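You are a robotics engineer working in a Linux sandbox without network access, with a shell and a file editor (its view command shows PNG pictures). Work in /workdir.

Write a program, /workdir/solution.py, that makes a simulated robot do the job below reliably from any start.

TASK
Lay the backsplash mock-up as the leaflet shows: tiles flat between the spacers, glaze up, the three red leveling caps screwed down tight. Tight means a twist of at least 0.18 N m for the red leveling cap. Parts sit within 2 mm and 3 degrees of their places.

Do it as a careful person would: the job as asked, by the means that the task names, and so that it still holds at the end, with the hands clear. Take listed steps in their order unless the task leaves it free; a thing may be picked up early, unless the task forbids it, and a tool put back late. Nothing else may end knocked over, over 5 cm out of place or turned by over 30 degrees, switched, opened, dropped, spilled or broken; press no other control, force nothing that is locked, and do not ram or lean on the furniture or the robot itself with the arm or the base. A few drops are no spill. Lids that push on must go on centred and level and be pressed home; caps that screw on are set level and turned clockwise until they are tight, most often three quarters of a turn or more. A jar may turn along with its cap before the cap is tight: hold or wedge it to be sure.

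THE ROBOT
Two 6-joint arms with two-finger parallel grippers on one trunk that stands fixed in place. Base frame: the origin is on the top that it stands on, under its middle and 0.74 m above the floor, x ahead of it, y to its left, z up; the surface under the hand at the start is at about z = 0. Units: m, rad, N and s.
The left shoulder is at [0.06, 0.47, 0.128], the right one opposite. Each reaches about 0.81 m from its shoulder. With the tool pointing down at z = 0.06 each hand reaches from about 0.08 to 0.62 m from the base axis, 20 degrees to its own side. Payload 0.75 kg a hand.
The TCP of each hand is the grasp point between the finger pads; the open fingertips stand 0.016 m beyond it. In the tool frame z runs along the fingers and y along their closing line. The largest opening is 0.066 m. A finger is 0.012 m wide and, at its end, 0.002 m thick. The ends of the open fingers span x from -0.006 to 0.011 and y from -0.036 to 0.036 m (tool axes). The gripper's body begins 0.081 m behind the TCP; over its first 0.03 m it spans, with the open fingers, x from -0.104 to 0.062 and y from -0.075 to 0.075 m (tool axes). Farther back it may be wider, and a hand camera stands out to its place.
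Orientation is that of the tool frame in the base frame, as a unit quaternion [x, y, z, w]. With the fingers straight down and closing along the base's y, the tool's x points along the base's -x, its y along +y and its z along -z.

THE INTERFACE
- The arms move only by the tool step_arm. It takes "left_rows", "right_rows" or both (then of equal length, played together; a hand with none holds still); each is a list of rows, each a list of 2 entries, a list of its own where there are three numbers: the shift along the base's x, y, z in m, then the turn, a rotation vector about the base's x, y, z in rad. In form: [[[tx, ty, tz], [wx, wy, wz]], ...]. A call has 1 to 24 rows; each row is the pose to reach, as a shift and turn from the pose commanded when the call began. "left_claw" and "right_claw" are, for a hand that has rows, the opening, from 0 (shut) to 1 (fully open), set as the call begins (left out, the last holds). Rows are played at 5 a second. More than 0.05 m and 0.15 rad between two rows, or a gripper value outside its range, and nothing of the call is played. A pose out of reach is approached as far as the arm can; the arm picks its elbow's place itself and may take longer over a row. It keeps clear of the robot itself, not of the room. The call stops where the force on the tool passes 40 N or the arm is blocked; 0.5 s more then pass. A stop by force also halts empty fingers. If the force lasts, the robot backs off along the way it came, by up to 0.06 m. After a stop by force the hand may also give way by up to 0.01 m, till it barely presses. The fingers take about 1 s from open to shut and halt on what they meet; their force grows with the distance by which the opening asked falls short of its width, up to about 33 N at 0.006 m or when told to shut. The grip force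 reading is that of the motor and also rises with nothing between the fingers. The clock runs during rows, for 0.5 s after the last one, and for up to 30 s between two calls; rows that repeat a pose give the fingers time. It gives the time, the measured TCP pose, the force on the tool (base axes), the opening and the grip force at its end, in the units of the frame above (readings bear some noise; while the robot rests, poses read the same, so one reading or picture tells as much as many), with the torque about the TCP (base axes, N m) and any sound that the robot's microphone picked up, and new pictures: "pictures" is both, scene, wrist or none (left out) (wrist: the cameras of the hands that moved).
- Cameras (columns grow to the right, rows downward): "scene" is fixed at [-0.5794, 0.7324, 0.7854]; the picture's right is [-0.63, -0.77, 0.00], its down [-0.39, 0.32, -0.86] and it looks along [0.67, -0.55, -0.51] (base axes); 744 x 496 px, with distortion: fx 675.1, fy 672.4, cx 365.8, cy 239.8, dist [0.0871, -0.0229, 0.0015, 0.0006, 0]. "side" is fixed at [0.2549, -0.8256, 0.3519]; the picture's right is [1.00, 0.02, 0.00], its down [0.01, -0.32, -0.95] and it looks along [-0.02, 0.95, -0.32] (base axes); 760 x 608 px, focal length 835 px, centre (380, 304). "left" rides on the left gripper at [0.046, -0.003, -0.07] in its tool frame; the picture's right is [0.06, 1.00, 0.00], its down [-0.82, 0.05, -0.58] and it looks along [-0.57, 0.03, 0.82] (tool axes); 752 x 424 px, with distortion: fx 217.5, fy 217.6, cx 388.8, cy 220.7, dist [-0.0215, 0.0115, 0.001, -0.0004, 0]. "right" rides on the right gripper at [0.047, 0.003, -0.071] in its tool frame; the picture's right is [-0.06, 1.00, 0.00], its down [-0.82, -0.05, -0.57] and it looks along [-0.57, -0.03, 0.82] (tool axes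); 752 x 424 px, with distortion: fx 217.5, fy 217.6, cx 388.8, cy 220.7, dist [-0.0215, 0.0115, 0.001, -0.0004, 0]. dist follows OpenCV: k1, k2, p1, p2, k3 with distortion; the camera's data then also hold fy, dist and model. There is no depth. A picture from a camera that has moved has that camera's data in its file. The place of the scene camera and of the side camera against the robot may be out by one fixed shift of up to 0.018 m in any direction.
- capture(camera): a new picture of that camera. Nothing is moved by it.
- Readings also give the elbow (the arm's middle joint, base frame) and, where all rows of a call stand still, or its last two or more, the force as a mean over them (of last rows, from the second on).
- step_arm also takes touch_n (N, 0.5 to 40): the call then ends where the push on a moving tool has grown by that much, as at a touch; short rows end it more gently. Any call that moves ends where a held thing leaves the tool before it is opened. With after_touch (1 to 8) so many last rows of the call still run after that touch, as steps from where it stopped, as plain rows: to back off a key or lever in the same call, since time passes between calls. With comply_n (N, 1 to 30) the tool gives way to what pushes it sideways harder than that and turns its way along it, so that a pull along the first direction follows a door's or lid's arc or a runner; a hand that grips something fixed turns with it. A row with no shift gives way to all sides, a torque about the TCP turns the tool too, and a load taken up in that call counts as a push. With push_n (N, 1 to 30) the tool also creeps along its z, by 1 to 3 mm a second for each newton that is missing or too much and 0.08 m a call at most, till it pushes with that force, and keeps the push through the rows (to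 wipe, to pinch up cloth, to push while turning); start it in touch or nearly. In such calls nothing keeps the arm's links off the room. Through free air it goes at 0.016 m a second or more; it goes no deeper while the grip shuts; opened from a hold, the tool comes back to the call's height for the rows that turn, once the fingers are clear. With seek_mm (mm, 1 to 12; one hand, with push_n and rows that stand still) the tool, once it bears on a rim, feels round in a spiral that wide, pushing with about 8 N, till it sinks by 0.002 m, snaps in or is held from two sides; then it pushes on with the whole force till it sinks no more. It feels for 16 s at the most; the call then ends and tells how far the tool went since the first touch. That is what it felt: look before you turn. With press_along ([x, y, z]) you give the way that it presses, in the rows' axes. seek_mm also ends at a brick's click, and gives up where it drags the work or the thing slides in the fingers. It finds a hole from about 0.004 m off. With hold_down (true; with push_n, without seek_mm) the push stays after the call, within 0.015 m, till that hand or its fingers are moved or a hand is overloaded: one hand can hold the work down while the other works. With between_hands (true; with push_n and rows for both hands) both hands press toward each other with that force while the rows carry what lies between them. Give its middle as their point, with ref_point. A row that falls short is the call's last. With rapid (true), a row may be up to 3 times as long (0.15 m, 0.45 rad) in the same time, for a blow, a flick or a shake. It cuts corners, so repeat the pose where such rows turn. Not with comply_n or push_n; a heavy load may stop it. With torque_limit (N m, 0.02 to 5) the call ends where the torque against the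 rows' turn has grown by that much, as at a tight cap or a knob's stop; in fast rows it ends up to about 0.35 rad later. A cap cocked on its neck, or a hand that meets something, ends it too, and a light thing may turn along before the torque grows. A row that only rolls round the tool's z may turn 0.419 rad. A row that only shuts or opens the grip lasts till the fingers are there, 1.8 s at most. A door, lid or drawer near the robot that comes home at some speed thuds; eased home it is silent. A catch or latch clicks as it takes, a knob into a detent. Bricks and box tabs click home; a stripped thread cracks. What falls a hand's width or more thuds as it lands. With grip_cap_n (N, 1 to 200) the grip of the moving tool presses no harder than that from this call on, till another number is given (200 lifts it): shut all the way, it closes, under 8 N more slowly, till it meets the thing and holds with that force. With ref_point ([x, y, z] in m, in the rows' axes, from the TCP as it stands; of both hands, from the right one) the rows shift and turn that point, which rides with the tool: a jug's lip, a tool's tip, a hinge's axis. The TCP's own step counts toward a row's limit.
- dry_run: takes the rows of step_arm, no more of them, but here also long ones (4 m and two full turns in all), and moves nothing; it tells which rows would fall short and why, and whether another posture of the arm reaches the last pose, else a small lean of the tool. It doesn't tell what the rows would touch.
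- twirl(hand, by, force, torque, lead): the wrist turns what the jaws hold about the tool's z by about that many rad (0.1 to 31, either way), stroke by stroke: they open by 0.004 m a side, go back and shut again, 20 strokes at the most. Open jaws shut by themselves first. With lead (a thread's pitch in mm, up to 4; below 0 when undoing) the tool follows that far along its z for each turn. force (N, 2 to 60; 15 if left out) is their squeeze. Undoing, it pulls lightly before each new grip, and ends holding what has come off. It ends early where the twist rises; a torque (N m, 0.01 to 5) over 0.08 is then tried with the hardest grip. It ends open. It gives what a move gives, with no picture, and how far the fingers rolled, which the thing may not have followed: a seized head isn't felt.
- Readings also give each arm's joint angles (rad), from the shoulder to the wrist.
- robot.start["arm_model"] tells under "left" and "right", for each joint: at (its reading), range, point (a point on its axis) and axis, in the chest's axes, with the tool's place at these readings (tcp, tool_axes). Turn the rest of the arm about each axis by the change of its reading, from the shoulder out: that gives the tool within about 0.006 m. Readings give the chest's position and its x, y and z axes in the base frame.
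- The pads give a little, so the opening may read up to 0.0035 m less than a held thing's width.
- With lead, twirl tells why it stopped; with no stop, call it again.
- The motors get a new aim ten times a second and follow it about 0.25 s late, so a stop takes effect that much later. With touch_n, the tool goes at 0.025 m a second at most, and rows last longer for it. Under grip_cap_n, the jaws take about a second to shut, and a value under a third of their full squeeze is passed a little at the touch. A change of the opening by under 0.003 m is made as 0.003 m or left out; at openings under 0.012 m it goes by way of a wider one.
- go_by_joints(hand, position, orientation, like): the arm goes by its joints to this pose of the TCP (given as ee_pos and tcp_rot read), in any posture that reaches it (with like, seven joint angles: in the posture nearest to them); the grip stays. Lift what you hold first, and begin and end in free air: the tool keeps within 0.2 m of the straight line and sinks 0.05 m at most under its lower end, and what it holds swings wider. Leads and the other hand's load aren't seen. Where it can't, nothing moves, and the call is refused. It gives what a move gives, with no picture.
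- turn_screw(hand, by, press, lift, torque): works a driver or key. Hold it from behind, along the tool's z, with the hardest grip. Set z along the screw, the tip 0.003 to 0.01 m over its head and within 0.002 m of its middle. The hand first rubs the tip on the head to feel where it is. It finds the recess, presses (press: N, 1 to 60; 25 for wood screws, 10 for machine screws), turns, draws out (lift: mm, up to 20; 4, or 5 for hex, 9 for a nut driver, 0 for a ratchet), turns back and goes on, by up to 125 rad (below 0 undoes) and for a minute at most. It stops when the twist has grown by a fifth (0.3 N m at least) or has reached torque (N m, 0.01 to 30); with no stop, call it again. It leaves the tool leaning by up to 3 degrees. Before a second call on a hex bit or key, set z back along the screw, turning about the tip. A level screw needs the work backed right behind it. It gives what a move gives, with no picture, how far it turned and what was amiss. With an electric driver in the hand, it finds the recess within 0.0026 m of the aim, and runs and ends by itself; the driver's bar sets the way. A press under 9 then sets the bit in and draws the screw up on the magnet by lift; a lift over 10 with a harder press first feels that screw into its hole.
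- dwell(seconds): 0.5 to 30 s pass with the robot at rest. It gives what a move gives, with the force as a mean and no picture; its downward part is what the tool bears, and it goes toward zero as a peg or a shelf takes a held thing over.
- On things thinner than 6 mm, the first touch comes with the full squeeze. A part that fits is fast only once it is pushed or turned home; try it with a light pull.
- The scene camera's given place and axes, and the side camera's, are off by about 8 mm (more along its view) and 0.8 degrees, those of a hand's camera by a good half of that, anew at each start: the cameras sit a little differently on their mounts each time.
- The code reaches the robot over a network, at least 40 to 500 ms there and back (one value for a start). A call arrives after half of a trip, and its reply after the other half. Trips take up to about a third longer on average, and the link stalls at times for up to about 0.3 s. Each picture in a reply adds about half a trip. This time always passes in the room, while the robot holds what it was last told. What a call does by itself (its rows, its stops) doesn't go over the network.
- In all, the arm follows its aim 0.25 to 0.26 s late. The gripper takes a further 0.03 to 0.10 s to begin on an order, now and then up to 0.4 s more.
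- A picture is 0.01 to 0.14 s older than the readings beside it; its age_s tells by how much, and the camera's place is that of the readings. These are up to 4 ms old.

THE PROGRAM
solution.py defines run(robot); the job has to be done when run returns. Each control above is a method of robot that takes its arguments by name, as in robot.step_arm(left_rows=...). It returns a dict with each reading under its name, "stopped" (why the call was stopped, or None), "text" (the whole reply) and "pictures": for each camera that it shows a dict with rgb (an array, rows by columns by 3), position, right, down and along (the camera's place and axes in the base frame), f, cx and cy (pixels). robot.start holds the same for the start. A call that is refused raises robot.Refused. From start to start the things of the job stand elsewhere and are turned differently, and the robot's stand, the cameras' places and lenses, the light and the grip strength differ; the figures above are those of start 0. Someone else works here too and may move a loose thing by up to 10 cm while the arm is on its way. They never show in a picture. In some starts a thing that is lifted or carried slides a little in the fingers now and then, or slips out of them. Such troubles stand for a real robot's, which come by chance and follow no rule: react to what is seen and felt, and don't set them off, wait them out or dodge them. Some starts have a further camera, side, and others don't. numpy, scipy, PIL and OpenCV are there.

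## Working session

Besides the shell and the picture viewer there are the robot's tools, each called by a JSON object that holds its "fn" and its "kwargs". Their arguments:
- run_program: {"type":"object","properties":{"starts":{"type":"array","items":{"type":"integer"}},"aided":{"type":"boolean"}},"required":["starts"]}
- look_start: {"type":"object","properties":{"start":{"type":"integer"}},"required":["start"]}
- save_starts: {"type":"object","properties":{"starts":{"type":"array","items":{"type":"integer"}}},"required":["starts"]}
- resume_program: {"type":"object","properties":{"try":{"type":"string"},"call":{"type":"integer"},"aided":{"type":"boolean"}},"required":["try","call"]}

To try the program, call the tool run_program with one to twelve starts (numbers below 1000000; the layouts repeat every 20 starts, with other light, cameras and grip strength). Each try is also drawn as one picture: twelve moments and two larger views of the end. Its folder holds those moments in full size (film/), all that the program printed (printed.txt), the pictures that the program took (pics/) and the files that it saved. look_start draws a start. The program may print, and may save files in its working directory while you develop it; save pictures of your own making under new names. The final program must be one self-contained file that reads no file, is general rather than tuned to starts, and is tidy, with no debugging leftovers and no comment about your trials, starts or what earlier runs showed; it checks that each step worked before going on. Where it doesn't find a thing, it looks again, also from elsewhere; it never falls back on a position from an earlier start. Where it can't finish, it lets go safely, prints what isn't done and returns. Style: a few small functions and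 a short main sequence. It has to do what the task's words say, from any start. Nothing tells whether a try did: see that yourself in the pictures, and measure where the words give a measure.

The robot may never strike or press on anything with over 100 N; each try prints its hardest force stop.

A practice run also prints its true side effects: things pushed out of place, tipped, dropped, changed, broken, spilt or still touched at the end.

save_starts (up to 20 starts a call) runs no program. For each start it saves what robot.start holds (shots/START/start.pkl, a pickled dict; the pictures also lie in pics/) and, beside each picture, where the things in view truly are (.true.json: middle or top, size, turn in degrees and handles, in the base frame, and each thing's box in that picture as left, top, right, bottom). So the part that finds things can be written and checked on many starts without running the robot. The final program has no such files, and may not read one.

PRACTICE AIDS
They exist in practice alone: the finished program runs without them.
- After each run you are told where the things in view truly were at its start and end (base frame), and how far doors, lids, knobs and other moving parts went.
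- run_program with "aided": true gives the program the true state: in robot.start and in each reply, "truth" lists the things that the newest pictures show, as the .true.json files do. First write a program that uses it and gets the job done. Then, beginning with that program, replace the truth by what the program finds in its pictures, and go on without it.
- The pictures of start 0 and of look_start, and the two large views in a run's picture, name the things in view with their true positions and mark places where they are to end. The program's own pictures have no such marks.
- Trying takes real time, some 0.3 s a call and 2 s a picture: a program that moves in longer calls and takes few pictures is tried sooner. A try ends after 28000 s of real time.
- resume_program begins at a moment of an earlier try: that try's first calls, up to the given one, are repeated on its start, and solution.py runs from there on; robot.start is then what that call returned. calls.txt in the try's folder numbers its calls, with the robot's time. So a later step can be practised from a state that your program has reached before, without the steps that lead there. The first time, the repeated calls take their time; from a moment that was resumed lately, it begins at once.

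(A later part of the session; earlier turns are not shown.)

{"fn": "run_program", "kwargs": {"starts": [105,1088,1044,1043,1006,1031,1093,1086,1099,1034,1015,1027], "aided": true}}

```text
start 105: the program ran to its end; ended at 1165 s after 685 calls; force stops 0; side effects: none; picture: runs/039_start105/film.png
truly, at the start (base frame, m): tile backer board middle [0.295, -0.005, 0.032], turned 169.0 degrees; white field tile middle [0.276, 0.366, 0.021], turned -90.0 degrees; white field tile middle [0.276, 0.234, 0.021], turned -90.0 degrees; white field tile middle [0.358, 0.234, 0.021], turned -90.0 degrees; white field tile middle [0.44, 0.367, 0.021], turned -90.0 degrees; green accent tile middle [0.358, 0.366, 0.021], turned -90.0 degrees; green half tile middle [0.352, -0.262, 0.021], turned -80.0 degrees; green half tile middle [0.376, -0.335, 0.021], turned -151.0 degrees; red leveling cap middle [0.263, -0.249, 0.026], turned -80.0 degrees; red leveling cap middle [0.286, -0.302, 0.026], turned 159.0 degrees; red leveling cap middle [0.289, -0.39, 0.026], turned -80.0 degrees; small tile carrier middle [0.32, -0.312, 0.008], turned -80.0 degrees; black accent tile middle [0.44, 0.235, 0.021], turned -90.0 degrees; tile leaflet middle [0.601, 0.023, 0.133], turned -88.0 degrees; wide tile carrier middle [0.358, 0.3, 0.008], turned -90.0 degrees; orange crew t-shirt middle [0.557, -0.418, 0.044], its own corners (two of the hem, then the upper outer ends) [[0.463, -0.425, 0.003], [0.567, -0.399, 0.002], [0.476, -0.546, 0.012], [0.488, -0.358, 0.001]], the middle of its top edge [0.667, -0.449, 0.005], 12% lying open
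truly, at the end (base frame, m): tile backer board middle [0.294, -0.007, 0.032], turned 169.0 degrees; white field tile middle [0.353, 0.028, 0.035], turned -11.0 degrees; white field tile middle [0.333, -0.071, 0.035], turned -11.0 degrees; white field tile middle [0.233, -0.052, 0.035], turned -11.0 degrees; white field tile middle [0.253, 0.047, 0.035], turned -11.0 degrees; green accent tile middle [0.293, -0.012, 0.035], turned -11.0 degrees; green half tile middle [0.368, -0.026, 0.035], turned -101.0 degrees; green half tile middle [0.218, 0.002, 0.035], turned 169.0 degrees; red leveling cap middle [0.348, 0.004, 0.056], turned 37.0 degrees; red leveling cap middle [0.248, 0.023, 0.056], turned -28.0 degrees; red leveling cap middle [0.288, -0.037, 0.056], turned 90.0 degrees; wide tile carrier middle [0.358, 0.3, 0.008], turned -90.0 degrees; small tile carrier middle [0.32, -0.312, 0.008], turned -80.0 degrees; black accent tile middle [0.44, 0.235, 0.021], turned -90.0 degrees; orange crew t-shirt middle [0.557, -0.418, 0.044], its own corners (two of the hem, then the upper outer ends) [[0.463, -0.425, 0.003], [0.567, -0.399, 0.002], [0.476, -0.546, 0.012], [0.488, -0.358, 0.001]], the middle of its top edge [0.667, -0.449, 0.005], 12% lying open; tile leaflet middle [0.601, 0.023, 0.133], turned -88.0 degrees

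start 1088: the program ran to its end; ended at 1204 s after 647 calls; force stops 0; side effects: none; picture: runs/039_start1088/film.png
truly, at the start (base frame, m): tile backer board middle [0.311, 0.004, 0.032], turned -168.0 degrees; white field tile middle [0.27, 0.364, 0.021], turned -87.0 degrees; white field tile middle [0.277, 0.232, 0.021], turned -87.0 degrees; white field tile middle [0.359, 0.237, 0.021], turned -87.0 degrees; white field tile middle [0.433, 0.374, 0.021], turned -87.0 degrees; green accent tile middle [0.351, 0.369, 0.021], turned -87.0 degrees; green half tile middle [0.379, -0.231, 0.021], turned -105.0 degrees; green half tile middle [0.376, -0.321, 0.021], turned -81.0 degrees; red leveling cap middle [0.274, -0.22, 0.026], turned -81.0 degrees; red leveling cap middle [0.285, -0.292, 0.026], turned -81.0 degrees; red leveling cap middle [0.297, -0.363, 0.026], turned -81.0 degrees; black accent tile middle [0.441, 0.242, 0.021], turned -87.0 degrees; wide tile carrier middle [0.355, 0.303, 0.008], turned -87.0 degrees; small tile carrier middle [0.33, -0.285, 0.008], turned -81.0 degrees; tile leaflet middle [0.605, -0.016, 0.133], turned -88.0 degrees; orange crew t-shirt middle [0.557, -0.418, 0.044], its own corners (two of the hem, then the upper outer ends) [[0.463, -0.425, 0.003], [0.567, -0.399, 0.002], [0.476, -0.546, 0.012], [0.488, -0.358, 0.001]], the middle of its top edge [0.667, -0.449, 0.005], 12% lying open
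truly, at the end (base frame, m): tile backer board middle [0.308, 0.001, 0.032], turned -166.0 degrees; white field tile middle [0.347, 0.058, 0.035], turned 14.0 degrees; white field tile middle [0.371, -0.041, 0.035], turned 14.0 degrees; white field tile middle [0.272, -0.066, 0.035], turned 14.0 degrees; white field tile middle [0.248, 0.033, 0.035], turned -166.0 degrees; green accent tile middle [0.309, -0.004, 0.035], turned 14.0 degrees; green half tile middle [0.383, 0.014, 0.035], turned 15.0 degrees; green half tile middle [0.235, -0.023, 0.035], turned -76.0 degrees; red leveling cap middle [0.353, 0.033, 0.056], turned 128.0 degrees; red leveling cap middle [0.254, 0.008, 0.056], turned 107.0 degrees; red leveling cap middle [0.315, -0.029, 0.056], turned 96.0 degrees; wide tile carrier middle [0.358, 0.302, 0.008], turned -87.0 degrees; small tile carrier middle [0.33, -0.285, 0.008], turned -81.0 degrees; black accent tile middle [0.443, 0.241, 0.021], turned -87.0 degrees; orange crew t-shirt middle [0.557, -0.418, 0.044], its own corners (two of the hem, then the upper outer ends) [[0.463, -0.425, 0.003], [0.567, -0.399, 0.002], [0.476, -0.546, 0.012], [0.488, -0.358, 0.001]], the middle of its top edge [0.667, -0.449, 0.005], 12% lying open; tile leaflet middle [0.605, -0.016, 0.133], turned -88.0 degrees

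start 1044: the program ran to its end; ended at 922 s after 548 calls; force stops 0; side effects: none; picture: runs/039_start1044/film.png
truly, at the start (base frame, m): tile backer board middle [0.31, 0.003, 0.032], turned -89.0 degrees; white field tile middle [0.274, 0.369, 0.021], turned -88.0 degrees; white field tile middle [0.277, 0.237, 0.021], turned -88.0 degrees; white field tile middle [0.359, 0.239, 0.021], turned -88.0 degrees; white field tile middle [0.437, 0.373, 0.021], turned -88.0 degrees; green accent tile middle [0.355, 0.371, 0.021], turned -88.0 degrees; green half tile middle [0.4, -0.236, 0.021], turned -113.0 degrees; green half tile middle [0.38, -0.323, 0.021], turned -90.0 degrees; red leveling cap middle [0.277, -0.212, 0.026], turned -153.0 degrees; red leveling cap middle [0.302, -0.292, 0.026], turned -47.0 degrees; red leveling cap middle [0.295, -0.352, 0.026], turned -90.0 degrees; black accent tile middle [0.441, 0.241, 0.021], turned -88.0 degrees; small tile carrier middle [0.34, -0.28, 0.008], turned -90.0 degrees; wide tile carrier middle [0.357, 0.305, 0.008], turned -88.0 degrees; tile leaflet middle [0.601, 0.049, 0.133], turned -91.0 degrees; orange crew t-shirt middle [0.557, -0.418, 0.044], its own corners (two of the hem, then the upper outer ends) [[0.463, -0.425, 0.003], [0.567, -0.399, 0.002], [0.476, -0.546, 0.012], [0.488, -0.358, 0.001]], the middle of its top edge [0.667, -0.449, 0.005], 12% lying open
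truly, at the end (base frame, m): tile backer board middle [0.309, 0.004, 0.032], turned -90.0 degrees; white field tile middle [0.263, -0.047, 0.035], turned -90.0 degrees; white field tile middle [0.365, -0.048, 0.035], turned -90.0 degrees; white field tile middle [0.365, 0.055, 0.035], turned -90.0 degrees; white field tile middle [0.263, 0.055, 0.035], turned 90.0 degrees; green accent tile middle [0.314, 0.004, 0.035], turned -90.0 degrees; green half tile middle [0.314, 0.08, 0.035], turned 90.0 degrees; green half tile middle [0.314, -0.072, 0.035], turned 179.0 degrees; red leveling cap middle [0.289, 0.055, 0.056], turned -15.0 degrees; red leveling cap middle [0.34, 0.004, 0.056], turned 123.0 degrees; red leveling cap middle [0.289, -0.047, 0.056], turned -4.0 degrees; wide tile carrier middle [0.357, 0.305, 0.008], turned -88.0 degrees; small tile carrier middle [0.337, -0.279, 0.008], turned -92.0 degrees; black accent tile middle [0.44, 0.242, 0.021], turned -88.0 degrees; orange crew t-shirt middle [0.557, -0.418, 0.044], its own corners (two of the hem, then the upper outer ends) [[0.463, -0.425, 0.003], [0.567, -0.399, 0.002], [0.476, -0.546, 0.012], [0.488, -0.358, 0.001]], the middle of its top edge [0.667, -0.449, 0.005], 12% lying open; tile leaflet middle [0.601, 0.049, 0.133], turned -91.0 degrees

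start 1043: the program ran to its end; ended at 1095 s after 659 calls; force stops 0; side effects: none; picture: runs/039_start1043/film.png
truly, at the start (base frame, m): tile backer board middle [0.352, 0.003, 0.032], turned -83.0 degrees; white field tile middle [0.268, 0.366, 0.021], turned -90.0 degrees; white field tile middle [0.268, 0.234, 0.021], turned -90.0 degrees; white field tile middle [0.35, 0.234, 0.021], turned -90.0 degrees; white field tile middle [0.432, 0.366, 0.021], turned -90.0 degrees; green accent tile middle [0.35, 0.366, 0.021], turned -90.0 degrees; green half tile middle [0.349, -0.238, 0.021], turned 118.0 degrees; green half tile middle [0.385, -0.33, 0.021], turned -79.0 degrees; red leveling cap middle [0.279, -0.235, 0.026], turned -79.0 degrees; red leveling cap middle [0.293, -0.305, 0.026], turned -79.0 degrees; red leveling cap middle [0.324, -0.361, 0.026], turned -15.0 degrees; small tile carrier middle [0.337, -0.296, 0.008], turned -79.0 degrees; black accent tile middle [0.432, 0.234, 0.021], turned -90.0 degrees; wide tile carrier middle [0.35, 0.3, 0.008], turned -90.0 degrees; orange crew t-shirt middle [0.557, -0.417, 0.044], its own corners (two of the hem, then the upper outer ends) [[0.463, -0.425, 0.003], [0.567, -0.399, 0.002], [0.476, -0.546, 0.012], [0.488, -0.358, 0.001]], the middle of its top edge [0.667, -0.449, 0.005], 12% lying open; tile leaflet middle [0.605, -0.019, 0.133], turned -90.0 degrees
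truly, at the end (base frame, m): tile backer board middle [0.351, 0.004, 0.032], turned -83.0 degrees; white field tile middle [0.312, -0.052, 0.035], turned -83.0 degrees; white field tile middle [0.413, -0.039, 0.035], turned -83.0 degrees; white field tile middle [0.401, 0.062, 0.035], turned -83.0 degrees; white field tile middle [0.299, 0.049, 0.035], turned 98.0 degrees; green accent tile middle [0.356, 0.005, 0.035], turned -83.0 degrees; green half tile middle [0.347, 0.08, 0.035], turned 7.0 degrees; green half tile middle [0.366, -0.071, 0.035], turned 7.0 degrees; red leveling cap middle [0.325, 0.052, 0.056], turned 69.0 degrees; red leveling cap middle [0.382, 0.008, 0.056], turned 92.0 degrees; red leveling cap middle [0.337, -0.049, 0.056], turned 157.0 degrees; wide tile carrier middle [0.35, 0.3, 0.008], turned -90.0 degrees; small tile carrier middle [0.337, -0.296, 0.008], turned -79.0 degrees; black accent tile middle [0.432, 0.234, 0.021], turned -90.0 degrees; orange crew t-shirt middle [0.557, -0.417, 0.044], its own corners (two of the hem, then the upper outer ends) [[0.463, -0.425, 0.003], [0.567, -0.399, 0.002], [0.476, -0.546, 0.012], [0.488, -0.358, 0.001]], the middle of its top edge [0.667, -0.449, 0.005], 12% lying open; tile leaflet middle [0.605, -0.019, 0.133], turned -90.0 degrees

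start 1006: the program ran to its end; ended at 1137 s after 714 calls; force stops 0; side effects: none; picture: runs/039_start1006/film.png
truly, at the start (base frame, m): tile backer board middle [0.324, -0.01, 0.032], turned -91.0 degrees; white field tile middle [0.268, 0.366, 0.021], turned -90.0 degrees; white field tile middle [0.268, 0.234, 0.021], turned -90.0 degrees; white field tile middle [0.35, 0.234, 0.021], turned -90.0 degrees; white field tile middle [0.432, 0.366, 0.021], turned -90.0 degrees; green accent tile middle [0.35, 0.366, 0.021], turned -90.0 degrees; green half tile middle [0.368, -0.25, 0.021], turned -85.0 degrees; green half tile middle [0.376, -0.336, 0.021], turned -85.0 degrees; red leveling cap middle [0.288, -0.218, 0.026], turned -75.0 degrees; red leveling cap middle [0.287, -0.301, 0.026], turned -85.0 degrees; red leveling cap middle [0.283, -0.391, 0.026], turned -138.0 degrees; black accent tile middle [0.432, 0.234, 0.021], turned -90.0 degrees; small tile carrier middle [0.332, -0.297, 0.008], turned -85.0 degrees; tile leaflet middle [0.593, 0.007, 0.133], turned -88.0 degrees; wide tile carrier middle [0.35, 0.3, 0.008], turned -90.0 degrees; orange crew t-shirt middle [0.557, -0.418, 0.044], its own corners (two of the hem, then the upper outer ends) [[0.463, -0.425, 0.003], [0.567, -0.399, 0.002], [0.476, -0.546, 0.012], [0.488, -0.358, 0.001]], the middle of its top edge [0.667, -0.449, 0.005], 12% lying open
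truly, at the end (base frame, m): tile backer board middle [0.323, -0.011, 0.032], turned -92.0 degrees; white field tile middle [0.279, 0.041, 0.035], turned -92.0 degrees; white field tile middle [0.38, 0.038, 0.035], turned -92.0 degrees; white field tile middle [0.377, -0.064, 0.035], turned -92.0 degrees; white field tile middle [0.276, -0.061, 0.035], turned -92.0 degrees; green accent tile middle [0.328, -0.011, 0.035], turned -91.0 degrees; green half tile middle [0.331, 0.065, 0.035], turned 178.0 degrees; green half tile middle [0.326, -0.088, 0.035], turned 178.0 degrees; red leveling cap middle [0.304, 0.04, 0.056], turned 93.0 degrees; red leveling cap middle [0.354, -0.012, 0.056], turned 91.0 degrees; red leveling cap middle [0.301, -0.062, 0.056], turned 32.0 degrees; wide tile carrier middle [0.35, 0.3, 0.008], turned -90.0 degrees; small tile carrier middle [0.332, -0.297, 0.008], turned -85.0 degrees; black accent tile middle [0.432, 0.234, 0.021], turned -90.0 degrees; orange crew t-shirt middle [0.557, -0.418, 0.044], its own corners (two of the hem, then the upper outer ends) [[0.463, -0.425, 0.003], [0.567, -0.399, 0.002], [0.476, -0.546, 0.012], [0.488, -0.358, 0.001]], the middle of its top edge [0.667, -0.449, 0.005], 12% lying open; tile leaflet middle [0.593, 0.007, 0.133], turned -88.0 degrees

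start 1031: the program ran to its end; ended at 1037 s after 667 calls; force stops 0; side effects: none; picture: runs/039_start1031/film.png
truly, at the start (base frame, m): tile backer board middle [0.292, 0.017, 0.032], turned -92.0 degrees; white field tile middle [0.268, 0.366, 0.021], turned -90.0 degrees; white field tile middle [0.268, 0.234, 0.021], turned -90.0 degrees; white field tile middle [0.35, 0.234, 0.021], turned -90.0 degrees; white field tile middle [0.432, 0.366, 0.021], turned -90.0 degrees; green accent tile middle [0.35, 0.366, 0.021], turned -90.0 degrees; green half tile middle [0.382, -0.267, 0.021], turned 82.0 degrees; green half tile middle [0.377, -0.334, 0.021], turned -91.0 degrees; red leveling cap middle [0.295, -0.218, 0.026], turned -91.0 degrees; red leveling cap middle [0.293, -0.29, 0.026], turned -91.0 degrees; red leveling cap middle [0.292, -0.362, 0.026], turned -91.0 degrees; small tile carrier middle [0.338, -0.291, 0.008], turned -91.0 degrees; black accent tile middle [0.432, 0.234, 0.021], turned -90.0 degrees; wide tile carrier middle [0.35, 0.3, 0.008], turned -90.0 degrees; tile leaflet middle [0.594, -0.005, 0.133], turned -94.0 degrees; orange crew t-shirt middle [0.557, -0.418, 0.044], its own corners (two of the hem, then the upper outer ends) [[0.463, -0.425, 0.003], [0.567, -0.399, 0.002], [0.476, -0.546, 0.012], [0.488, -0.358, 0.001]], the middle of its top edge [0.667, -0.449, 0.005], 12% lying open
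truly, at the end (base frame, m): tile backer board middle [0.29, 0.018, 0.032], turned -93.0 degrees; white field tile middle [0.246, 0.071, 0.035], turned -93.0 degrees; white field tile middle [0.343, -0.036, 0.035], turned -93.0 degrees; white field tile middle [0.348, 0.066, 0.035], turned -93.0 degrees; white field tile middle [0.241, -0.031, 0.035], turned -93.0 degrees; green accent tile middle [0.295, 0.017, 0.035], turned -92.0 degrees; green half tile middle [0.298, 0.094, 0.035], turned 87.0 degrees; green half tile middle [0.291, -0.059, 0.035], turned 177.0 degrees; red leveling cap middle [0.271, 0.069, 0.056], turned 80.0 degrees; red leveling cap middle [0.32, 0.016, 0.056], turned 91.0 degrees; red leveling cap middle [0.267, -0.032, 0.056], turned 93.0 degrees; wide tile carrier middle [0.351, 0.3, 0.008], turned -90.0 degrees; small tile carrier middle [0.34, -0.29, 0.008], turned -91.0 degrees; black accent tile middle [0.433, 0.234, 0.021], turned -90.0 degrees; orange crew t-shirt middle [0.557, -0.418, 0.044], its own corners (two of the hem, then the upper outer ends) [[0.463, -0.425, 0.003], [0.567, -0.399, 0.002], [0.476, -0.546, 0.012], [0.488, -0.358, 0.001]], the middle of its top edge [0.667, -0.449, 0.005], 12% lying open; tile leaflet middle [0.594, -0.005, 0.133], turned -94.0 degrees

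start 1093: the program ran to its end; ended at 1281 s after 709 calls; force stops 0; side effects: none; picture: runs/039_start1093/film.png
truly, at the start (base frame, m): tile backer board middle [0.304, 0.023, 0.032], turned 177.0 degrees; white field tile middle [0.268, 0.366, 0.021], turned -90.0 degrees; white field tile middle [0.268, 0.234, 0.021], turned -90.0 degrees; white field tile middle [0.35, 0.234, 0.021], turned -90.0 degrees; white field tile middle [0.432, 0.366, 0.021], turned -90.0 degrees; green accent tile middle [0.35, 0.366, 0.021], turned -90.0 degrees; green half tile middle [0.39, -0.228, 0.021], turned 85.0 degrees; green half tile middle [0.395, -0.328, 0.021], turned -94.0 degrees; red leveling cap middle [0.318, -0.207, 0.026], turned -94.0 degrees; red leveling cap middle [0.313, -0.279, 0.026], turned -94.0 degrees; red leveling cap middle [0.309, -0.37, 0.026], turned 166.0 degrees; black accent tile middle [0.432, 0.234, 0.021], turned -90.0 degrees; wide tile carrier middle [0.35, 0.3, 0.008], turned -90.0 degrees; small tile carrier middle [0.358, -0.282, 0.008], turned -94.0 degrees; tile leaflet middle [0.607, -0.004, 0.133], turned -85.0 degrees; orange crew t-shirt middle [0.557, -0.418, 0.044], its own corners (two of the hem, then the upper outer ends) [[0.463, -0.425, 0.003], [0.567, -0.399, 0.002], [0.476, -0.546, 0.012], [0.488, -0.358, 0.001]], the middle of its top edge [0.667, -0.449, 0.005], 12% lying open
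truly, at the end (base frame, m): tile backer board middle [0.302, 0.025, 0.032], turned 178.0 degrees; white field tile middle [0.252, 0.072, 0.035], turned -2.0 degrees; white field tile middle [0.351, -0.032, 0.035], turned 178.0 degrees; white field tile middle [0.249, -0.029, 0.035], turned -2.0 degrees; white field tile middle [0.354, 0.069, 0.035], turned -2.0 degrees; green accent tile middle [0.301, 0.02, 0.035], turned -2.0 degrees; green half tile middle [0.378, 0.017, 0.035], turned -92.0 degrees; green half tile middle [0.225, 0.022, 0.035], turned 88.0 degrees; red leveling cap middle [0.353, 0.044, 0.056], turned 87.0 degrees; red leveling cap middle [0.251, 0.047, 0.056], turned 75.0 degrees; red leveling cap middle [0.301, -0.005, 0.056], turned -13.0 degrees; wide tile carrier middle [0.346, 0.299, 0.008], turned -89.0 degrees; small tile carrier middle [0.358, -0.282, 0.008], turned -94.0 degrees; black accent tile middle [0.429, 0.235, 0.021], turned -89.0 degrees; orange crew t-shirt middle [0.557, -0.418, 0.044], its own corners (two of the hem, then the upper outer ends) [[0.463, -0.425, 0.003], [0.567, -0.399, 0.002], [0.476, -0.546, 0.012], [0.488, -0.358, 0.001]], the middle of its top edge [0.667, -0.449, 0.005], 12% lying open

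start 1086: the program ran to its end; ended at 1117 s after 694 calls; force stops 0; side effects: none; picture: runs/039_start1086/film.png
truly, at the start (base frame, m): tile backer board middle [0.324, -0.01, 0.032], turned -91.0 degrees; white field tile middle [0.268, 0.366, 0.021], turned -90.0 degrees; white field tile middle [0.268, 0.234, 0.021], turned -90.0 degrees; white field tile middle [0.35, 0.234, 0.021], turned -90.0 degrees; white field tile middle [0.432, 0.366, 0.021], turned -90.0 degrees; green accent tile middle [0.35, 0.366, 0.021], turned -90.0 degrees; green half tile middle [0.368, -0.25, 0.021], turned -85.0 degrees; green half tile middle [0.376, -0.336, 0.021], turned -85.0 degrees; red leveling cap middle [0.288, -0.218, 0.026], turned -75.0 degrees; red leveling cap middle [0.287, -0.301, 0.026], turned -85.0 degrees; red leveling cap middle [0.283, -0.391, 0.026], turned -138.0 degrees; black accent tile middle [0.432, 0.234, 0.021], turned -90.0 degrees; small tile carrier middle [0.332, -0.297, 0.008], turned -85.0 degrees; wide tile carrier middle [0.35, 0.3, 0.008], turned -90.0 degrees; tile leaflet middle [0.593, 0.007, 0.133], turned -88.0 degrees; orange crew t-shirt middle [0.557, -0.418, 0.044], its own corners (two of the hem, then the upper outer ends) [[0.463, -0.425, 0.003], [0.567, -0.399, 0.002], [0.476, -0.546, 0.012], [0.488, -0.358, 0.001]], the middle of its top edge [0.667, -0.449, 0.005], 12% lying open
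truly, at the end (base frame, m): tile backer board middle [0.324, -0.01, 0.032], turned -91.0 degrees; white field tile middle [0.28, 0.042, 0.035], turned -91.0 degrees; white field tile middle [0.382, 0.039, 0.035], turned -91.0 degrees; white field tile middle [0.379, -0.063, 0.035], turned -91.0 degrees; white field tile middle [0.277, -0.06, 0.035], turned -92.0 degrees; green accent tile middle [0.33, -0.01, 0.035], turned -92.0 degrees; green half tile middle [0.332, 0.066, 0.035], turned 179.0 degrees; green half tile middle [0.328, -0.087, 0.035], turned 179.0 degrees; red leveling cap middle [0.305, 0.041, 0.056], turned 101.0 degrees; red leveling cap middle [0.355, -0.011, 0.056], turned 90.0 degrees; red leveling cap middle [0.303, -0.061, 0.056], turned -13.0 degrees; wide tile carrier middle [0.35, 0.3, 0.008], turned -90.0 degrees; small tile carrier middle [0.332, -0.297, 0.008], turned -85.0 degrees; black accent tile middle [0.432, 0.234, 0.021], turned -90.0 degrees; orange crew t-shirt middle [0.557, -0.418, 0.044], its own corners (two of the hem, then the upper outer ends) [[0.463, -0.425, 0.003], [0.567, -0.399, 0.002], [0.476, -0.546, 0.012], [0.488, -0.358, 0.001]], the middle of its top edge [0.667, -0.449, 0.005], 12% lying open; tile leaflet middle [0.593, 0.007, 0.133], turned -88.0 degrees

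start 1099: the program ran to its end; ended at 1153 s after 715 calls; force stops 0; side effects: none; picture: runs/039_start1099/film.png
truly, at the start (base frame, m): tile backer board middle [0.32, -0.043, 0.032], turned -85.0 degrees; white field tile middle [0.263, 0.319, 0.021], turned -90.0 degrees; white field tile middle [0.263, 0.187, 0.021], turned -90.0 degrees; white field tile middle [0.345, 0.187, 0.021], turned -90.0 degrees; white field tile middle [0.427, 0.319, 0.021], turned -90.0 degrees; green accent tile middle [0.345, 0.319, 0.021], turned -90.0 degrees; green half tile middle [0.385, -0.289, 0.021], turned -89.0 degrees; green half tile middle [0.386, -0.375, 0.021], turned -89.0 degrees; red leveling cap middle [0.316, -0.248, 0.026], turned -123.0 degrees; red leveling cap middle [0.301, -0.334, 0.026], turned -89.0 degrees; red leveling cap middle [0.308, -0.425, 0.026], turned 7.0 degrees; small tile carrier middle [0.346, -0.333, 0.008], turned -89.0 degrees; black accent tile middle [0.427, 0.187, 0.021], turned -90.0 degrees; wide tile carrier middle [0.345, 0.253, 0.008], turned -90.0 degrees; orange crew t-shirt middle [0.557, -0.468, 0.044], its own corners (two of the hem, then the upper outer ends) [[0.463, -0.475, 0.003], [0.567, -0.449, 0.002], [0.476, -0.596, 0.012], [0.488, -0.408, 0.001]], the middle of its top edge [0.667, -0.499, 0.005], 12% lying open; tile leaflet middle [0.607, -0.005, 0.133], turned -94.0 degrees
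truly, at the end (base frame, m): tile backer board middle [0.318, -0.045, 0.032], turned -85.0 degrees; white field tile middle [0.267, 0.002, 0.035], turned -85.0 degrees; white field tile middle [0.378, -0.091, 0.035], turned -85.0 degrees; white field tile middle [0.369, 0.011, 0.035], turned -85.0 degrees; white field tile middle [0.276, -0.099, 0.035], turned 95.0 degrees; green accent tile middle [0.322, -0.044, 0.035], turned -85.0 degrees; green half tile middle [0.316, 0.032, 0.035], turned -174.0 degrees; green half tile middle [0.329, -0.12, 0.035], turned -175.0 degrees; red leveling cap middle [0.293, 0.004, 0.056], turned 53.0 degrees; red leveling cap middle [0.348, -0.042, 0.056], turned 78.0 degrees; red leveling cap middle [0.301, -0.097, 0.056], turned -156.0 degrees; wide tile carrier middle [0.345, 0.253, 0.008], turned -90.0 degrees; small tile carrier middle [0.346, -0.333, 0.008], turned -89.0 degrees; black accent tile middle [0.427, 0.187, 0.021], turned -90.0 degrees; orange crew t-shirt middle [0.557, -0.468, 0.044], its own corners (two of the hem, then the upper outer ends) [[0.463, -0.475, 0.003], [0.567, -0.449, 0.002], [0.476, -0.596, 0.012], [0.488, -0.408, 0.001]], the middle of its top edge [0.667, -0.499, 0.005], 12% lying open

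start 1034: the program ran to its end; ended at 1130 s after 693 calls; force stops 0; side effects: none; picture: runs/039_start1034/film.png
truly, at the start (base frame, m): tile backer board middle [0.324, 0.034, 0.032], turned 3.0 degrees; white field tile middle [0.265, 0.426, 0.021], turned -98.0 degrees; white field tile middle [0.246, 0.296, 0.021], turned -98.0 degrees; white field tile middle [0.327, 0.284, 0.021], turned -98.0 degrees; white field tile middle [0.427, 0.403, 0.021], turned -98.0 degrees; green accent tile middle [0.346, 0.414, 0.021], turned -98.0 degrees; green half tile middle [0.383, -0.178, 0.021], turned -86.0 degrees; green half tile middle [0.388, -0.263, 0.021], turned -86.0 degrees; red leveling cap middle [0.296, -0.154, 0.026], turned -86.0 degrees; red leveling cap middle [0.294, -0.233, 0.026], turned -69.0 degrees; red leveling cap middle [0.305, -0.298, 0.026], turned -86.0 degrees; black accent tile middle [0.408, 0.272, 0.021], turned -98.0 degrees; small tile carrier middle [0.346, -0.223, 0.008], turned -86.0 degrees; wide tile carrier middle [0.336, 0.349, 0.008], turned -98.0 degrees; tile leaflet middle [0.601, 0.099, 0.133], turned -94.0 degrees; orange crew t-shirt middle [0.557, -0.368, 0.044], its own corners (two of the hem, then the upper outer ends) [[0.463, -0.375, 0.003], [0.567, -0.349, 0.002], [0.476, -0.496, 0.012], [0.488, -0.308, 0.001]], the middle of its top edge [0.667, -0.399, 0.005], 12% lying open
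truly, at the end (base frame, m): tile backer board middle [0.324, 0.032, 0.032], turned 4.0 degrees; white field tile middle [0.377, -0.01, 0.035], turned 4.0 degrees; white field tile middle [0.269, 0.084, 0.035], turned 4.0 degrees; white field tile middle [0.371, 0.091, 0.035], turned 4.0 degrees; white field tile middle [0.276, -0.017, 0.035], turned 4.0 degrees; green accent tile middle [0.324, 0.037, 0.035], turned 4.0 degrees; green half tile middle [0.247, 0.032, 0.035], turned -86.0 degrees; green half tile middle [0.4, 0.042, 0.035], turned 94.0 degrees; red leveling cap middle [0.322, 0.063, 0.056], turned 29.0 degrees; red leveling cap middle [0.376, 0.015, 0.056], turned 81.0 degrees; red leveling cap middle [0.274, 0.008, 0.056], turned 90.0 degrees; wide tile carrier middle [0.334, 0.35, 0.008], turned -98.0 degrees; black accent tile middle [0.406, 0.273, 0.021], turned -98.0 degrees; small tile carrier middle [0.346, -0.223, 0.008], turned -86.0 degrees; orange crew t-shirt middle [0.557, -0.368, 0.044], its own corners (two of the hem, then the upper outer ends) [[0.463, -0.375, 0.003], [0.567, -0.349, 0.002], [0.476, -0.496, 0.012], [0.488, -0.308, 0.001]], the middle of its top edge [0.667, -0.399, 0.005], 12% lying open; tile leaflet middle [0.601, 0.099, 0.133], turned -94.0 degrees

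start 1015: the program ran to its end; ended at 1146 s after 703 calls; force stops 0; side effects: none; picture: runs/039_start1015/film.png
truly, at the start (base frame, m): tile backer board middle [0.335, 0.005, 0.032], turned -93.0 degrees; white field tile middle [0.268, 0.366, 0.021], turned -90.0 degrees; white field tile middle [0.268, 0.234, 0.021], turned -90.0 degrees; white field tile middle [0.35, 0.234, 0.021], turned -90.0 degrees; white field tile middle [0.432, 0.366, 0.021], turned -90.0 degrees; green accent tile middle [0.35, 0.366, 0.021], turned -90.0 degrees; green half tile middle [0.381, -0.25, 0.021], turned -94.0 degrees; green half tile middle [0.382, -0.33, 0.021], turned -5.0 degrees; red leveling cap middle [0.298, -0.215, 0.026], turned -94.0 degrees; red leveling cap middle [0.293, -0.287, 0.026], turned -94.0 degrees; red leveling cap middle [0.288, -0.359, 0.026], turned -94.0 degrees; small tile carrier middle [0.338, -0.29, 0.008], turned -94.0 degrees; black accent tile middle [0.432, 0.234, 0.021], turned -90.0 degrees; wide tile carrier middle [0.35, 0.3, 0.008], turned -90.0 degrees; tile leaflet middle [0.592, -0.041, 0.133], turned -93.0 degrees; orange crew t-shirt middle [0.557, -0.418, 0.044], its own corners (two of the hem, then the upper outer ends) [[0.463, -0.425, 0.003], [0.567, -0.399, 0.002], [0.476, -0.546, 0.012], [0.488, -0.358, 0.001]], the middle of its top edge [0.667, -0.449, 0.005], 12% lying open
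truly, at the end (base frame, m): tile backer board middle [0.333, 0.004, 0.032], turned -94.0 degrees; white field tile middle [0.29, 0.058, 0.035], turned -94.0 degrees; white field tile middle [0.392, 0.051, 0.035], turned -94.0 degrees; white field tile middle [0.385, -0.051, 0.035], turned -94.0 degrees; white field tile middle [0.283, -0.044, 0.035], turned -94.0 degrees; green accent tile middle [0.337, 0.003, 0.035], turned -94.0 degrees; green half tile middle [0.343, 0.08, 0.035], turned 176.0 degrees; green half tile middle [0.333, -0.072, 0.035], turned -94.0 degrees; red leveling cap middle [0.316, 0.056, 0.056], turned 53.0 degrees; red leveling cap middle [0.363, 0.002, 0.056], turned 76.0 degrees; red leveling cap middle [0.309, -0.045, 0.056], turned 78.0 degrees; wide tile carrier middle [0.35, 0.3, 0.008], turned -90.0 degrees; small tile carrier middle [0.338, -0.29, 0.008], turned -94.0 degrees; black accent tile middle [0.432, 0.234, 0.021], turned -90.0 degrees; orange crew t-shirt middle [0.557, -0.418, 0.044], its own corners (two of the hem, then the upper outer ends) [[0.463, -0.425, 0.003], [0.567, -0.399, 0.002], [0.476, -0.546, 0.012], [0.488, -0.358, 0.001]], the middle of its top edge [0.667, -0.449, 0.005], 12% lying open; tile leaflet middle [0.592, -0.041, 0.133], turned -93.0 degrees

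start 1027: the program ran to its end; ended at 881 s after 522 calls; force stops 0; side effects: none; picture: runs/039_start1027/film.png
truly, at the start (base frame, m): tile backer board middle [0.298, -0.008, 0.032], turned 173.0 degrees; white field tile middle [0.271, 0.366, 0.021], turned -93.0 degrees; white field tile middle [0.264, 0.234, 0.021], turned -93.0 degrees; white field tile middle [0.346, 0.23, 0.021], turned -93.0 degrees; white field tile middle [0.435, 0.357, 0.021], turned -93.0 degrees; green accent tile middle [0.353, 0.362, 0.021], turned -93.0 degrees; green half tile middle [0.384, -0.225, 0.021], turned -81.0 degrees; green half tile middle [0.397, -0.31, 0.021], turned -81.0 degrees; red leveling cap middle [0.296, -0.21, 0.026], turned -81.0 degrees; red leveling cap middle [0.317, -0.265, 0.026], turned 4.0 degrees; red leveling cap middle [0.318, -0.352, 0.026], turned -81.0 degrees; small tile carrier middle [0.351, -0.274, 0.008], turned -81.0 degrees; black accent tile middle [0.428, 0.226, 0.021], turned -93.0 degrees; wide tile carrier middle [0.349, 0.296, 0.008], turned -93.0 degrees; tile leaflet middle [0.596, -0.025, 0.133], turned -88.0 degrees; orange crew t-shirt middle [0.557, -0.418, 0.044], its own corners (two of the hem, then the upper outer ends) [[0.463, -0.425, 0.003], [0.567, -0.399, 0.002], [0.476, -0.546, 0.012], [0.488, -0.358, 0.001]], the middle of its top edge [0.667, -0.449, 0.005], 12% lying open
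truly, at the end (base frame, m): tile backer board middle [0.295, -0.011, 0.032], turned 173.0 degrees; white field tile middle [0.25, 0.041, 0.035], turned -7.0 degrees; white field tile middle [0.238, -0.061, 0.035], turned -7.0 degrees; white field tile middle [0.339, -0.073, 0.035], turned -7.0 degrees; white field tile middle [0.351, 0.028, 0.035], turned -6.0 degrees; green accent tile middle [0.294, -0.017, 0.035], turned -7.0 degrees; green half tile middle [0.218, -0.008, 0.035], turned -97.0 degrees; green half tile middle [0.37, -0.026, 0.035], turned -97.0 degrees; red leveling cap middle [0.348, 0.003, 0.056], turned 36.0 degrees; red leveling cap middle [0.247, 0.015, 0.056], turned 167.0 degrees; red leveling cap middle [0.291, -0.042, 0.056], turned 95.0 degrees; wide tile carrier middle [0.35, 0.296, 0.008], turned -93.0 degrees; small tile carrier middle [0.351, -0.274, 0.008], turned -81.0 degrees; black accent tile middle [0.428, 0.226, 0.021], turned -93.0 degrees; orange crew t-shirt middle [0.557, -0.418, 0.044], its own corners (two of the hem, then the upper outer ends) [[0.463, -0.425, 0.003], [0.567, -0.399, 0.002], [0.476, -0.546, 0.012], [0.488, -0.358, 0.001]], the middle of its top edge [0.667, -0.449, 0.005], 12% lying open; tile leaflet middle [0.596, -0.025, 0.133], turned -88.0 degrees
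```

```bash
cd /workdir; cat dev/sum.py; python dev/sum.py 039 | grep -v ' true \[.*tight' | cut -c1-220; grep -H felt runs/039*/say.txt
```

```text
import re,sys,glob,numpy as np
np.set_printoptions(suppress=True, linewidth=200, precision=1, floatmode='fixed')
num=lambda s:np.array([float(x) for x in s.split()])
for r in sorted(sum((glob.glob('/workdir/runs/%s*'%a) for a in sys.argv[1:]),[])):
    out=[];t=None;notes=[];tw=[];pz=[]
    for l in open(r+'/say.txt'):
        m=re.search(r'===== (.*?) \[(.*?)\]',l)
        if m: out.append(m.group(1).split()[-2][0].upper() if 'cap' not in l else 'C');t=None
        if ' relay ' in l: out[-1]+='r'
        m=re.search(r'   true \[(.*?)\]',l)
        if m: t=num(m.group(1))
        m=re.search(r'free \[(.*?)\] (\S+) tight \[(.*?)\] (\S+)',l)
        if m:
            f,fs,g,gs=num(m.group(1)),float(m.group(2)),num(m.group(3)),float(m.group(4)); out[-1]+='.'
            if t is not None:
                ratio=gs/fs
                if (t[2]<1 and (ratio<0.92 or abs(g[:2]).max()>1.1 or gs<0.7)) or (t[2]>=1 and ratio>0.78 and abs(g[:2]).max()<1.8) or (t[2]>=1 and (abs(f[:3]-t).max()>2.2 or fs<0.7)): notes.append('%s %s true %s free %s %.2f tight %s %.2f'%(l.split()[0],out[-1],t,f,fs,g[[0,1,5]],gs))
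        if ' turned ' in l: out[-1]+='.'; last=float(re.search(r'twist (\S+)',l).group(1))
        m=re.search(r'\] twist (\S+)',l)
        if m and 'roll' in l and float(m.group(1))>=.33: tw.append(m.group(1))
        m=re.search(r'\] push(ed)? \[(.*?)\]',l)
        if m: pz.append(num(m.group(2))[2])
        if 'TROUBLE' in l or 'SOUND' in l or 'FAR' in l or ('STOP' in l and 'torque grew' not in l): notes.append(out[-1]+' '+l.strip()[:130] if out else l.strip()[:130])
    print(r[14:],' '.join(out),'twist',*tw,'push z %.1f..%.1f'%(min(pz,default=0),max(pz,default=0)),l.strip())
    for n in notes: print('    ',n)
039_start1006 Wr.. W.. A. Hr.. H.. Wr.. W.. Cr.... C.... C.... twist 0.48 0.33 0.33 0.38 push z -2.4..1.4 [1137] real 1464 cpu 76
     W [41] STOP left stopped in row 3 (left hand): the held thing left the tool; the commanded pose is now the measured one
     W [42] TROUBLE the white tile is not in the fingers
     Hr [371] hold [ 0.3  0.1 -4.7  0.2  0.4  0.0] 46.699999999999996 FAR
039_start1015 Wr.. W.. A. Hr.. H.. Wr. W.. Cr.... C.... C.... twist 0.33 0.37 0.34 push z -1.7..1.1 [1146] real 1497 cpu 62
     Wr [84] STOP right stopped in row 4 (right hand): the held thing left the tool; the commanded pose is now the measured one
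     Wr [84] TROUBLE the white tile does not come up with the hand
039_start1027 Wr. W. A. H.. H.. W.. W. C.... C.... C.... twist 0.40 0.34 0.43 push z -1.9..0.5 [881] real 1201 cpu 48
039_start1031 Wr.. W.. A. Hr.. H.. W. W.. Cr.... C.... C.... twist 0.35 0.37 0.34 push z -2.8..1.2 [1037] real 1361 cpu 61
     Hr [348] STOP left stopped in row 5 (left hand): the held thing left the tool; the commanded pose is now the measured one
     Hr [348] TROUBLE the green half tile does not come up with the hand
039_start1034 W.. W.. A. Hr.. H.. W.. W.. Cr.... Cr.... C.... twist 0.42 0.35 0.36 push z -1.7..2.5 [1130] real 1463 cpu 64
039_start1043 Wr.. W.. A. Hr.. H.. Wr. W.. Cr.... C.... C.... twist 0.37 0.37 0.33 push z -2.4..0.9 [1095] real 1415 cpu 64
039_start1044 Wr. W. A. Hr.. H.. W. W. Cr.... C.... C.... twist 0.34 0.39 0.37 push z -1.9..0.3 [922] real 1237 cpu 51
039_start105 Wr.. W.. A. H.. H.. W... W... C.... C.... C.... twist 0.35 0.39 0.40 push z -3.6..1.9 [1165] real 1480 cpu 70
     W [637] TROUBLE the white tile has slipped in the fingers
039_start1086 Wr.. W.. A. Hr.. H.. Wr.. W.. Cr.... C.... C.... twist 0.44 0.35 0.35 push z -3.7..2.3 [1117] real 1422 cpu 62
039_start1088 Wr.. Wr.. A. Hr.. H.. W. W.. Cr.... C.... C.... twist 0.33 0.36 0.35 0.44 push z -2.5..2.2 [1204] real 1511 cpu 69
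039_start1093 Wr.. W.. A. Hr.. H.. W.. W.. Cr.... Cr.... C.... twist 0.35 0.34 0.36 push z -3.5..1.7 [1281] real 1615 cpu 61
039_start1099 Wr.. W.. Arr. Hr.. H.. Wr.. W. C.... C.... C.... twist 0.37 0.36 0.36 push z -2.8..1.3 [1152] real 1507 cpu 72
     Ar [252] STOP left stopped in row 7 (left hand): the held thing left the tool; the commanded pose is now the measured one
     Ar [252] TROUBLE the left arm was stopped: stopped in row 7 (left hand): the held thing left the tool; the commanded pose is now the 
     Hr [449] STOP left stopped in row 4 (left hand): the held thing left the tool; the commanded pose is now the measured one
     Hr [449] TROUBLE the green half tile does not come up with the hand
     H [572] hold [ 0.7  0.2 -2.6  0.2  0.1 -0.1] 46.699999999999996 FAR
runs/039_start105/say.txt:[606] felt [1.4 1.7]
runs/039_start105/say.txt:[818] felt [1.7 1.6]
```

```bash
cd /workdir && grep -B8 'slipped' runs/039_start105/say.txt | cut -c1-140; echo; for s in 105 1088; do grep -B1 -h '\] hold' runs/039_start$s/say.txt | grep -o ' h[0-9]* [01]\.[0-9]*' | awk '{printf "%s ", $2}'; echo; grep ' board ' runs/039_start$s/say.txt | awk '{printf "%s ", $NF}'; echo; done; n=$(grep -B1 slipped runs/039_start105/say.txt | grep -o '#[0-9]*' | tr -d '#'); cp runs/039_start105/dbg/$(printf %03d $n).jpg /tmp/a.jpg
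```

```text
[613] pick left white tile 0.0
[620]  #72 c382 white tile [440.9 366.9  31.3  -0.2  -2.1 -90.1] d [-5.6  5.2 -5.2 -2.1  0.7 -0.1] h189 0.98
[623]  #73 c385 white tile [440.2 367.8  29.4  -1.6  -0.8 -90.6] d [-0.9 -0.7 -2.0 -1.3 -1.4 -0.4] h192 1.00
[626] miss [ 0.7 -0.3  1.4]
[629]  #74 c390 white tile [439.1 368.2  40.5  -2.3  -0.3 -90.3] d [ 0.5  0.3  0.1 -0.2 -1.0  0.1] h154 0.80
[629]  #74 c390 white tile [439.1 368.2  40.5  -2.3  -0.3 -90.3] d [ 0.5  0.3  0.1 -0.2 -1.0  0.1] h154 0.80
[629] hold [ 0.7 -0.0  1.1 -0.0  0.9  0.6] 47.300000000000004 
[637]  #75 c394 white tile [251.5  50.5  99.1   0.1  -2.4 -11.0] d [ 0.3  0.1  0.3  1.0 -2.7  0.4] h76 0.40
[637] TROUBLE the white tile has slipped in the fingers

0.95 0.78 0.63 0.94 0.79 0.86 0.93 0.71 0.70 0.94 0.82 0.90 0.89 0.81 0.79 0.88 0.95 0.97 0.97 0.69 0.65 0.80 0.79 0.62 0.72 0.98 0.94 0.99 0.98 1.00 0.98 1.00 0.96 1.00 
0.84 0.47 0.87 0.52 0.48 0.47 0.47 0.77 0.77 0.63 0.63 0.83 0.83 0.74 0.73 0.83 0.70 0.70 0.82 0.75 0.75 0.86 0.75 0.75 0.68 0.67 0.72 0.72 0.66 0.66 0.73 0.73 0.67 0.67 0.67 0.67 0.61 0.61 0.69 0.69 0.74 0.74 0.74 0.74 0.81 0.78 0.78 0.82 0.80 0.79 0.91 0.85 0.80 0.80 0.84 0.80 0.84 0.70 0.69 0.66 0.67 0.70 0.70 0.71 0.71 0.73 0.73 0.62 0.62 0.74 0.74 0.65 0.65 0.80 0.46 0.88 0.58 0.40 0.62 0.62 0.87 0.78 0.78 0.71 0.71 0.73 0.73 0.77 0.76 0.70 0.71 0.79 0.79 0.73 0.73 0.86 0.87 0.87 0.87 0.87 0.88 0.90 0.85 0.85 0.87 0.83 0.89 0.88 0.84 0.83 0.81 0.68 0.67 0.78 0.78 0.68 0.68 0.71 0.70 0.83 
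0.99 0.79 0.81 0.97 0.72 0.78 0.97 0.79 0.87 0.92 0.72 0.82 0.95 0.86 0.88 0.89 0.88 0.94 0.90 0.84 0.78 0.87 0.94 0.95 0.99 0.68 0.69 0.91 0.70 0.66 1.00 0.96 1.00 1.00 0.92 0.94 0.96 1.00 1.00 1.00 1.00 1.00 
0.88 0.58 0.91 0.72 0.52 0.69 0.69 0.79 0.79 0.76 0.76 0.84 0.88 0.86 0.73 0.73 0.85 0.80 0.80 0.87 0.78 0.78 0.75 0.75 0.85 0.88 0.67 0.67 0.70 0.70 0.75 0.75 0.82 0.79 0.79 0.73 0.73 0.70 0.69 0.69 0.68 0.68 0.68 0.82 0.76 0.76 0.77 0.77 0.78 0.78 0.75 0.74 0.75 0.74 0.70 0.71 0.64 0.64 0.74 0.73 0.92 0.90 0.78 0.78 0.87 0.82 0.88 0.68 0.68 0.76 0.78 0.68 0.68 0.73 0.73 0.90 0.82 0.73 0.73 0.79 0.79 0.79 0.79 0.76 0.76 0.84 0.85 0.83 0.81 0.78 0.78 0.70 0.70 0.74 0.75 0.74 0.74 0.78 0.78 0.80 0.92 0.89 0.81 0.83 0.80 0.83 0.84 0.85 0.82 0.79 0.79 0.82 0.80 0.80 0.80 0.80 0.85 
```

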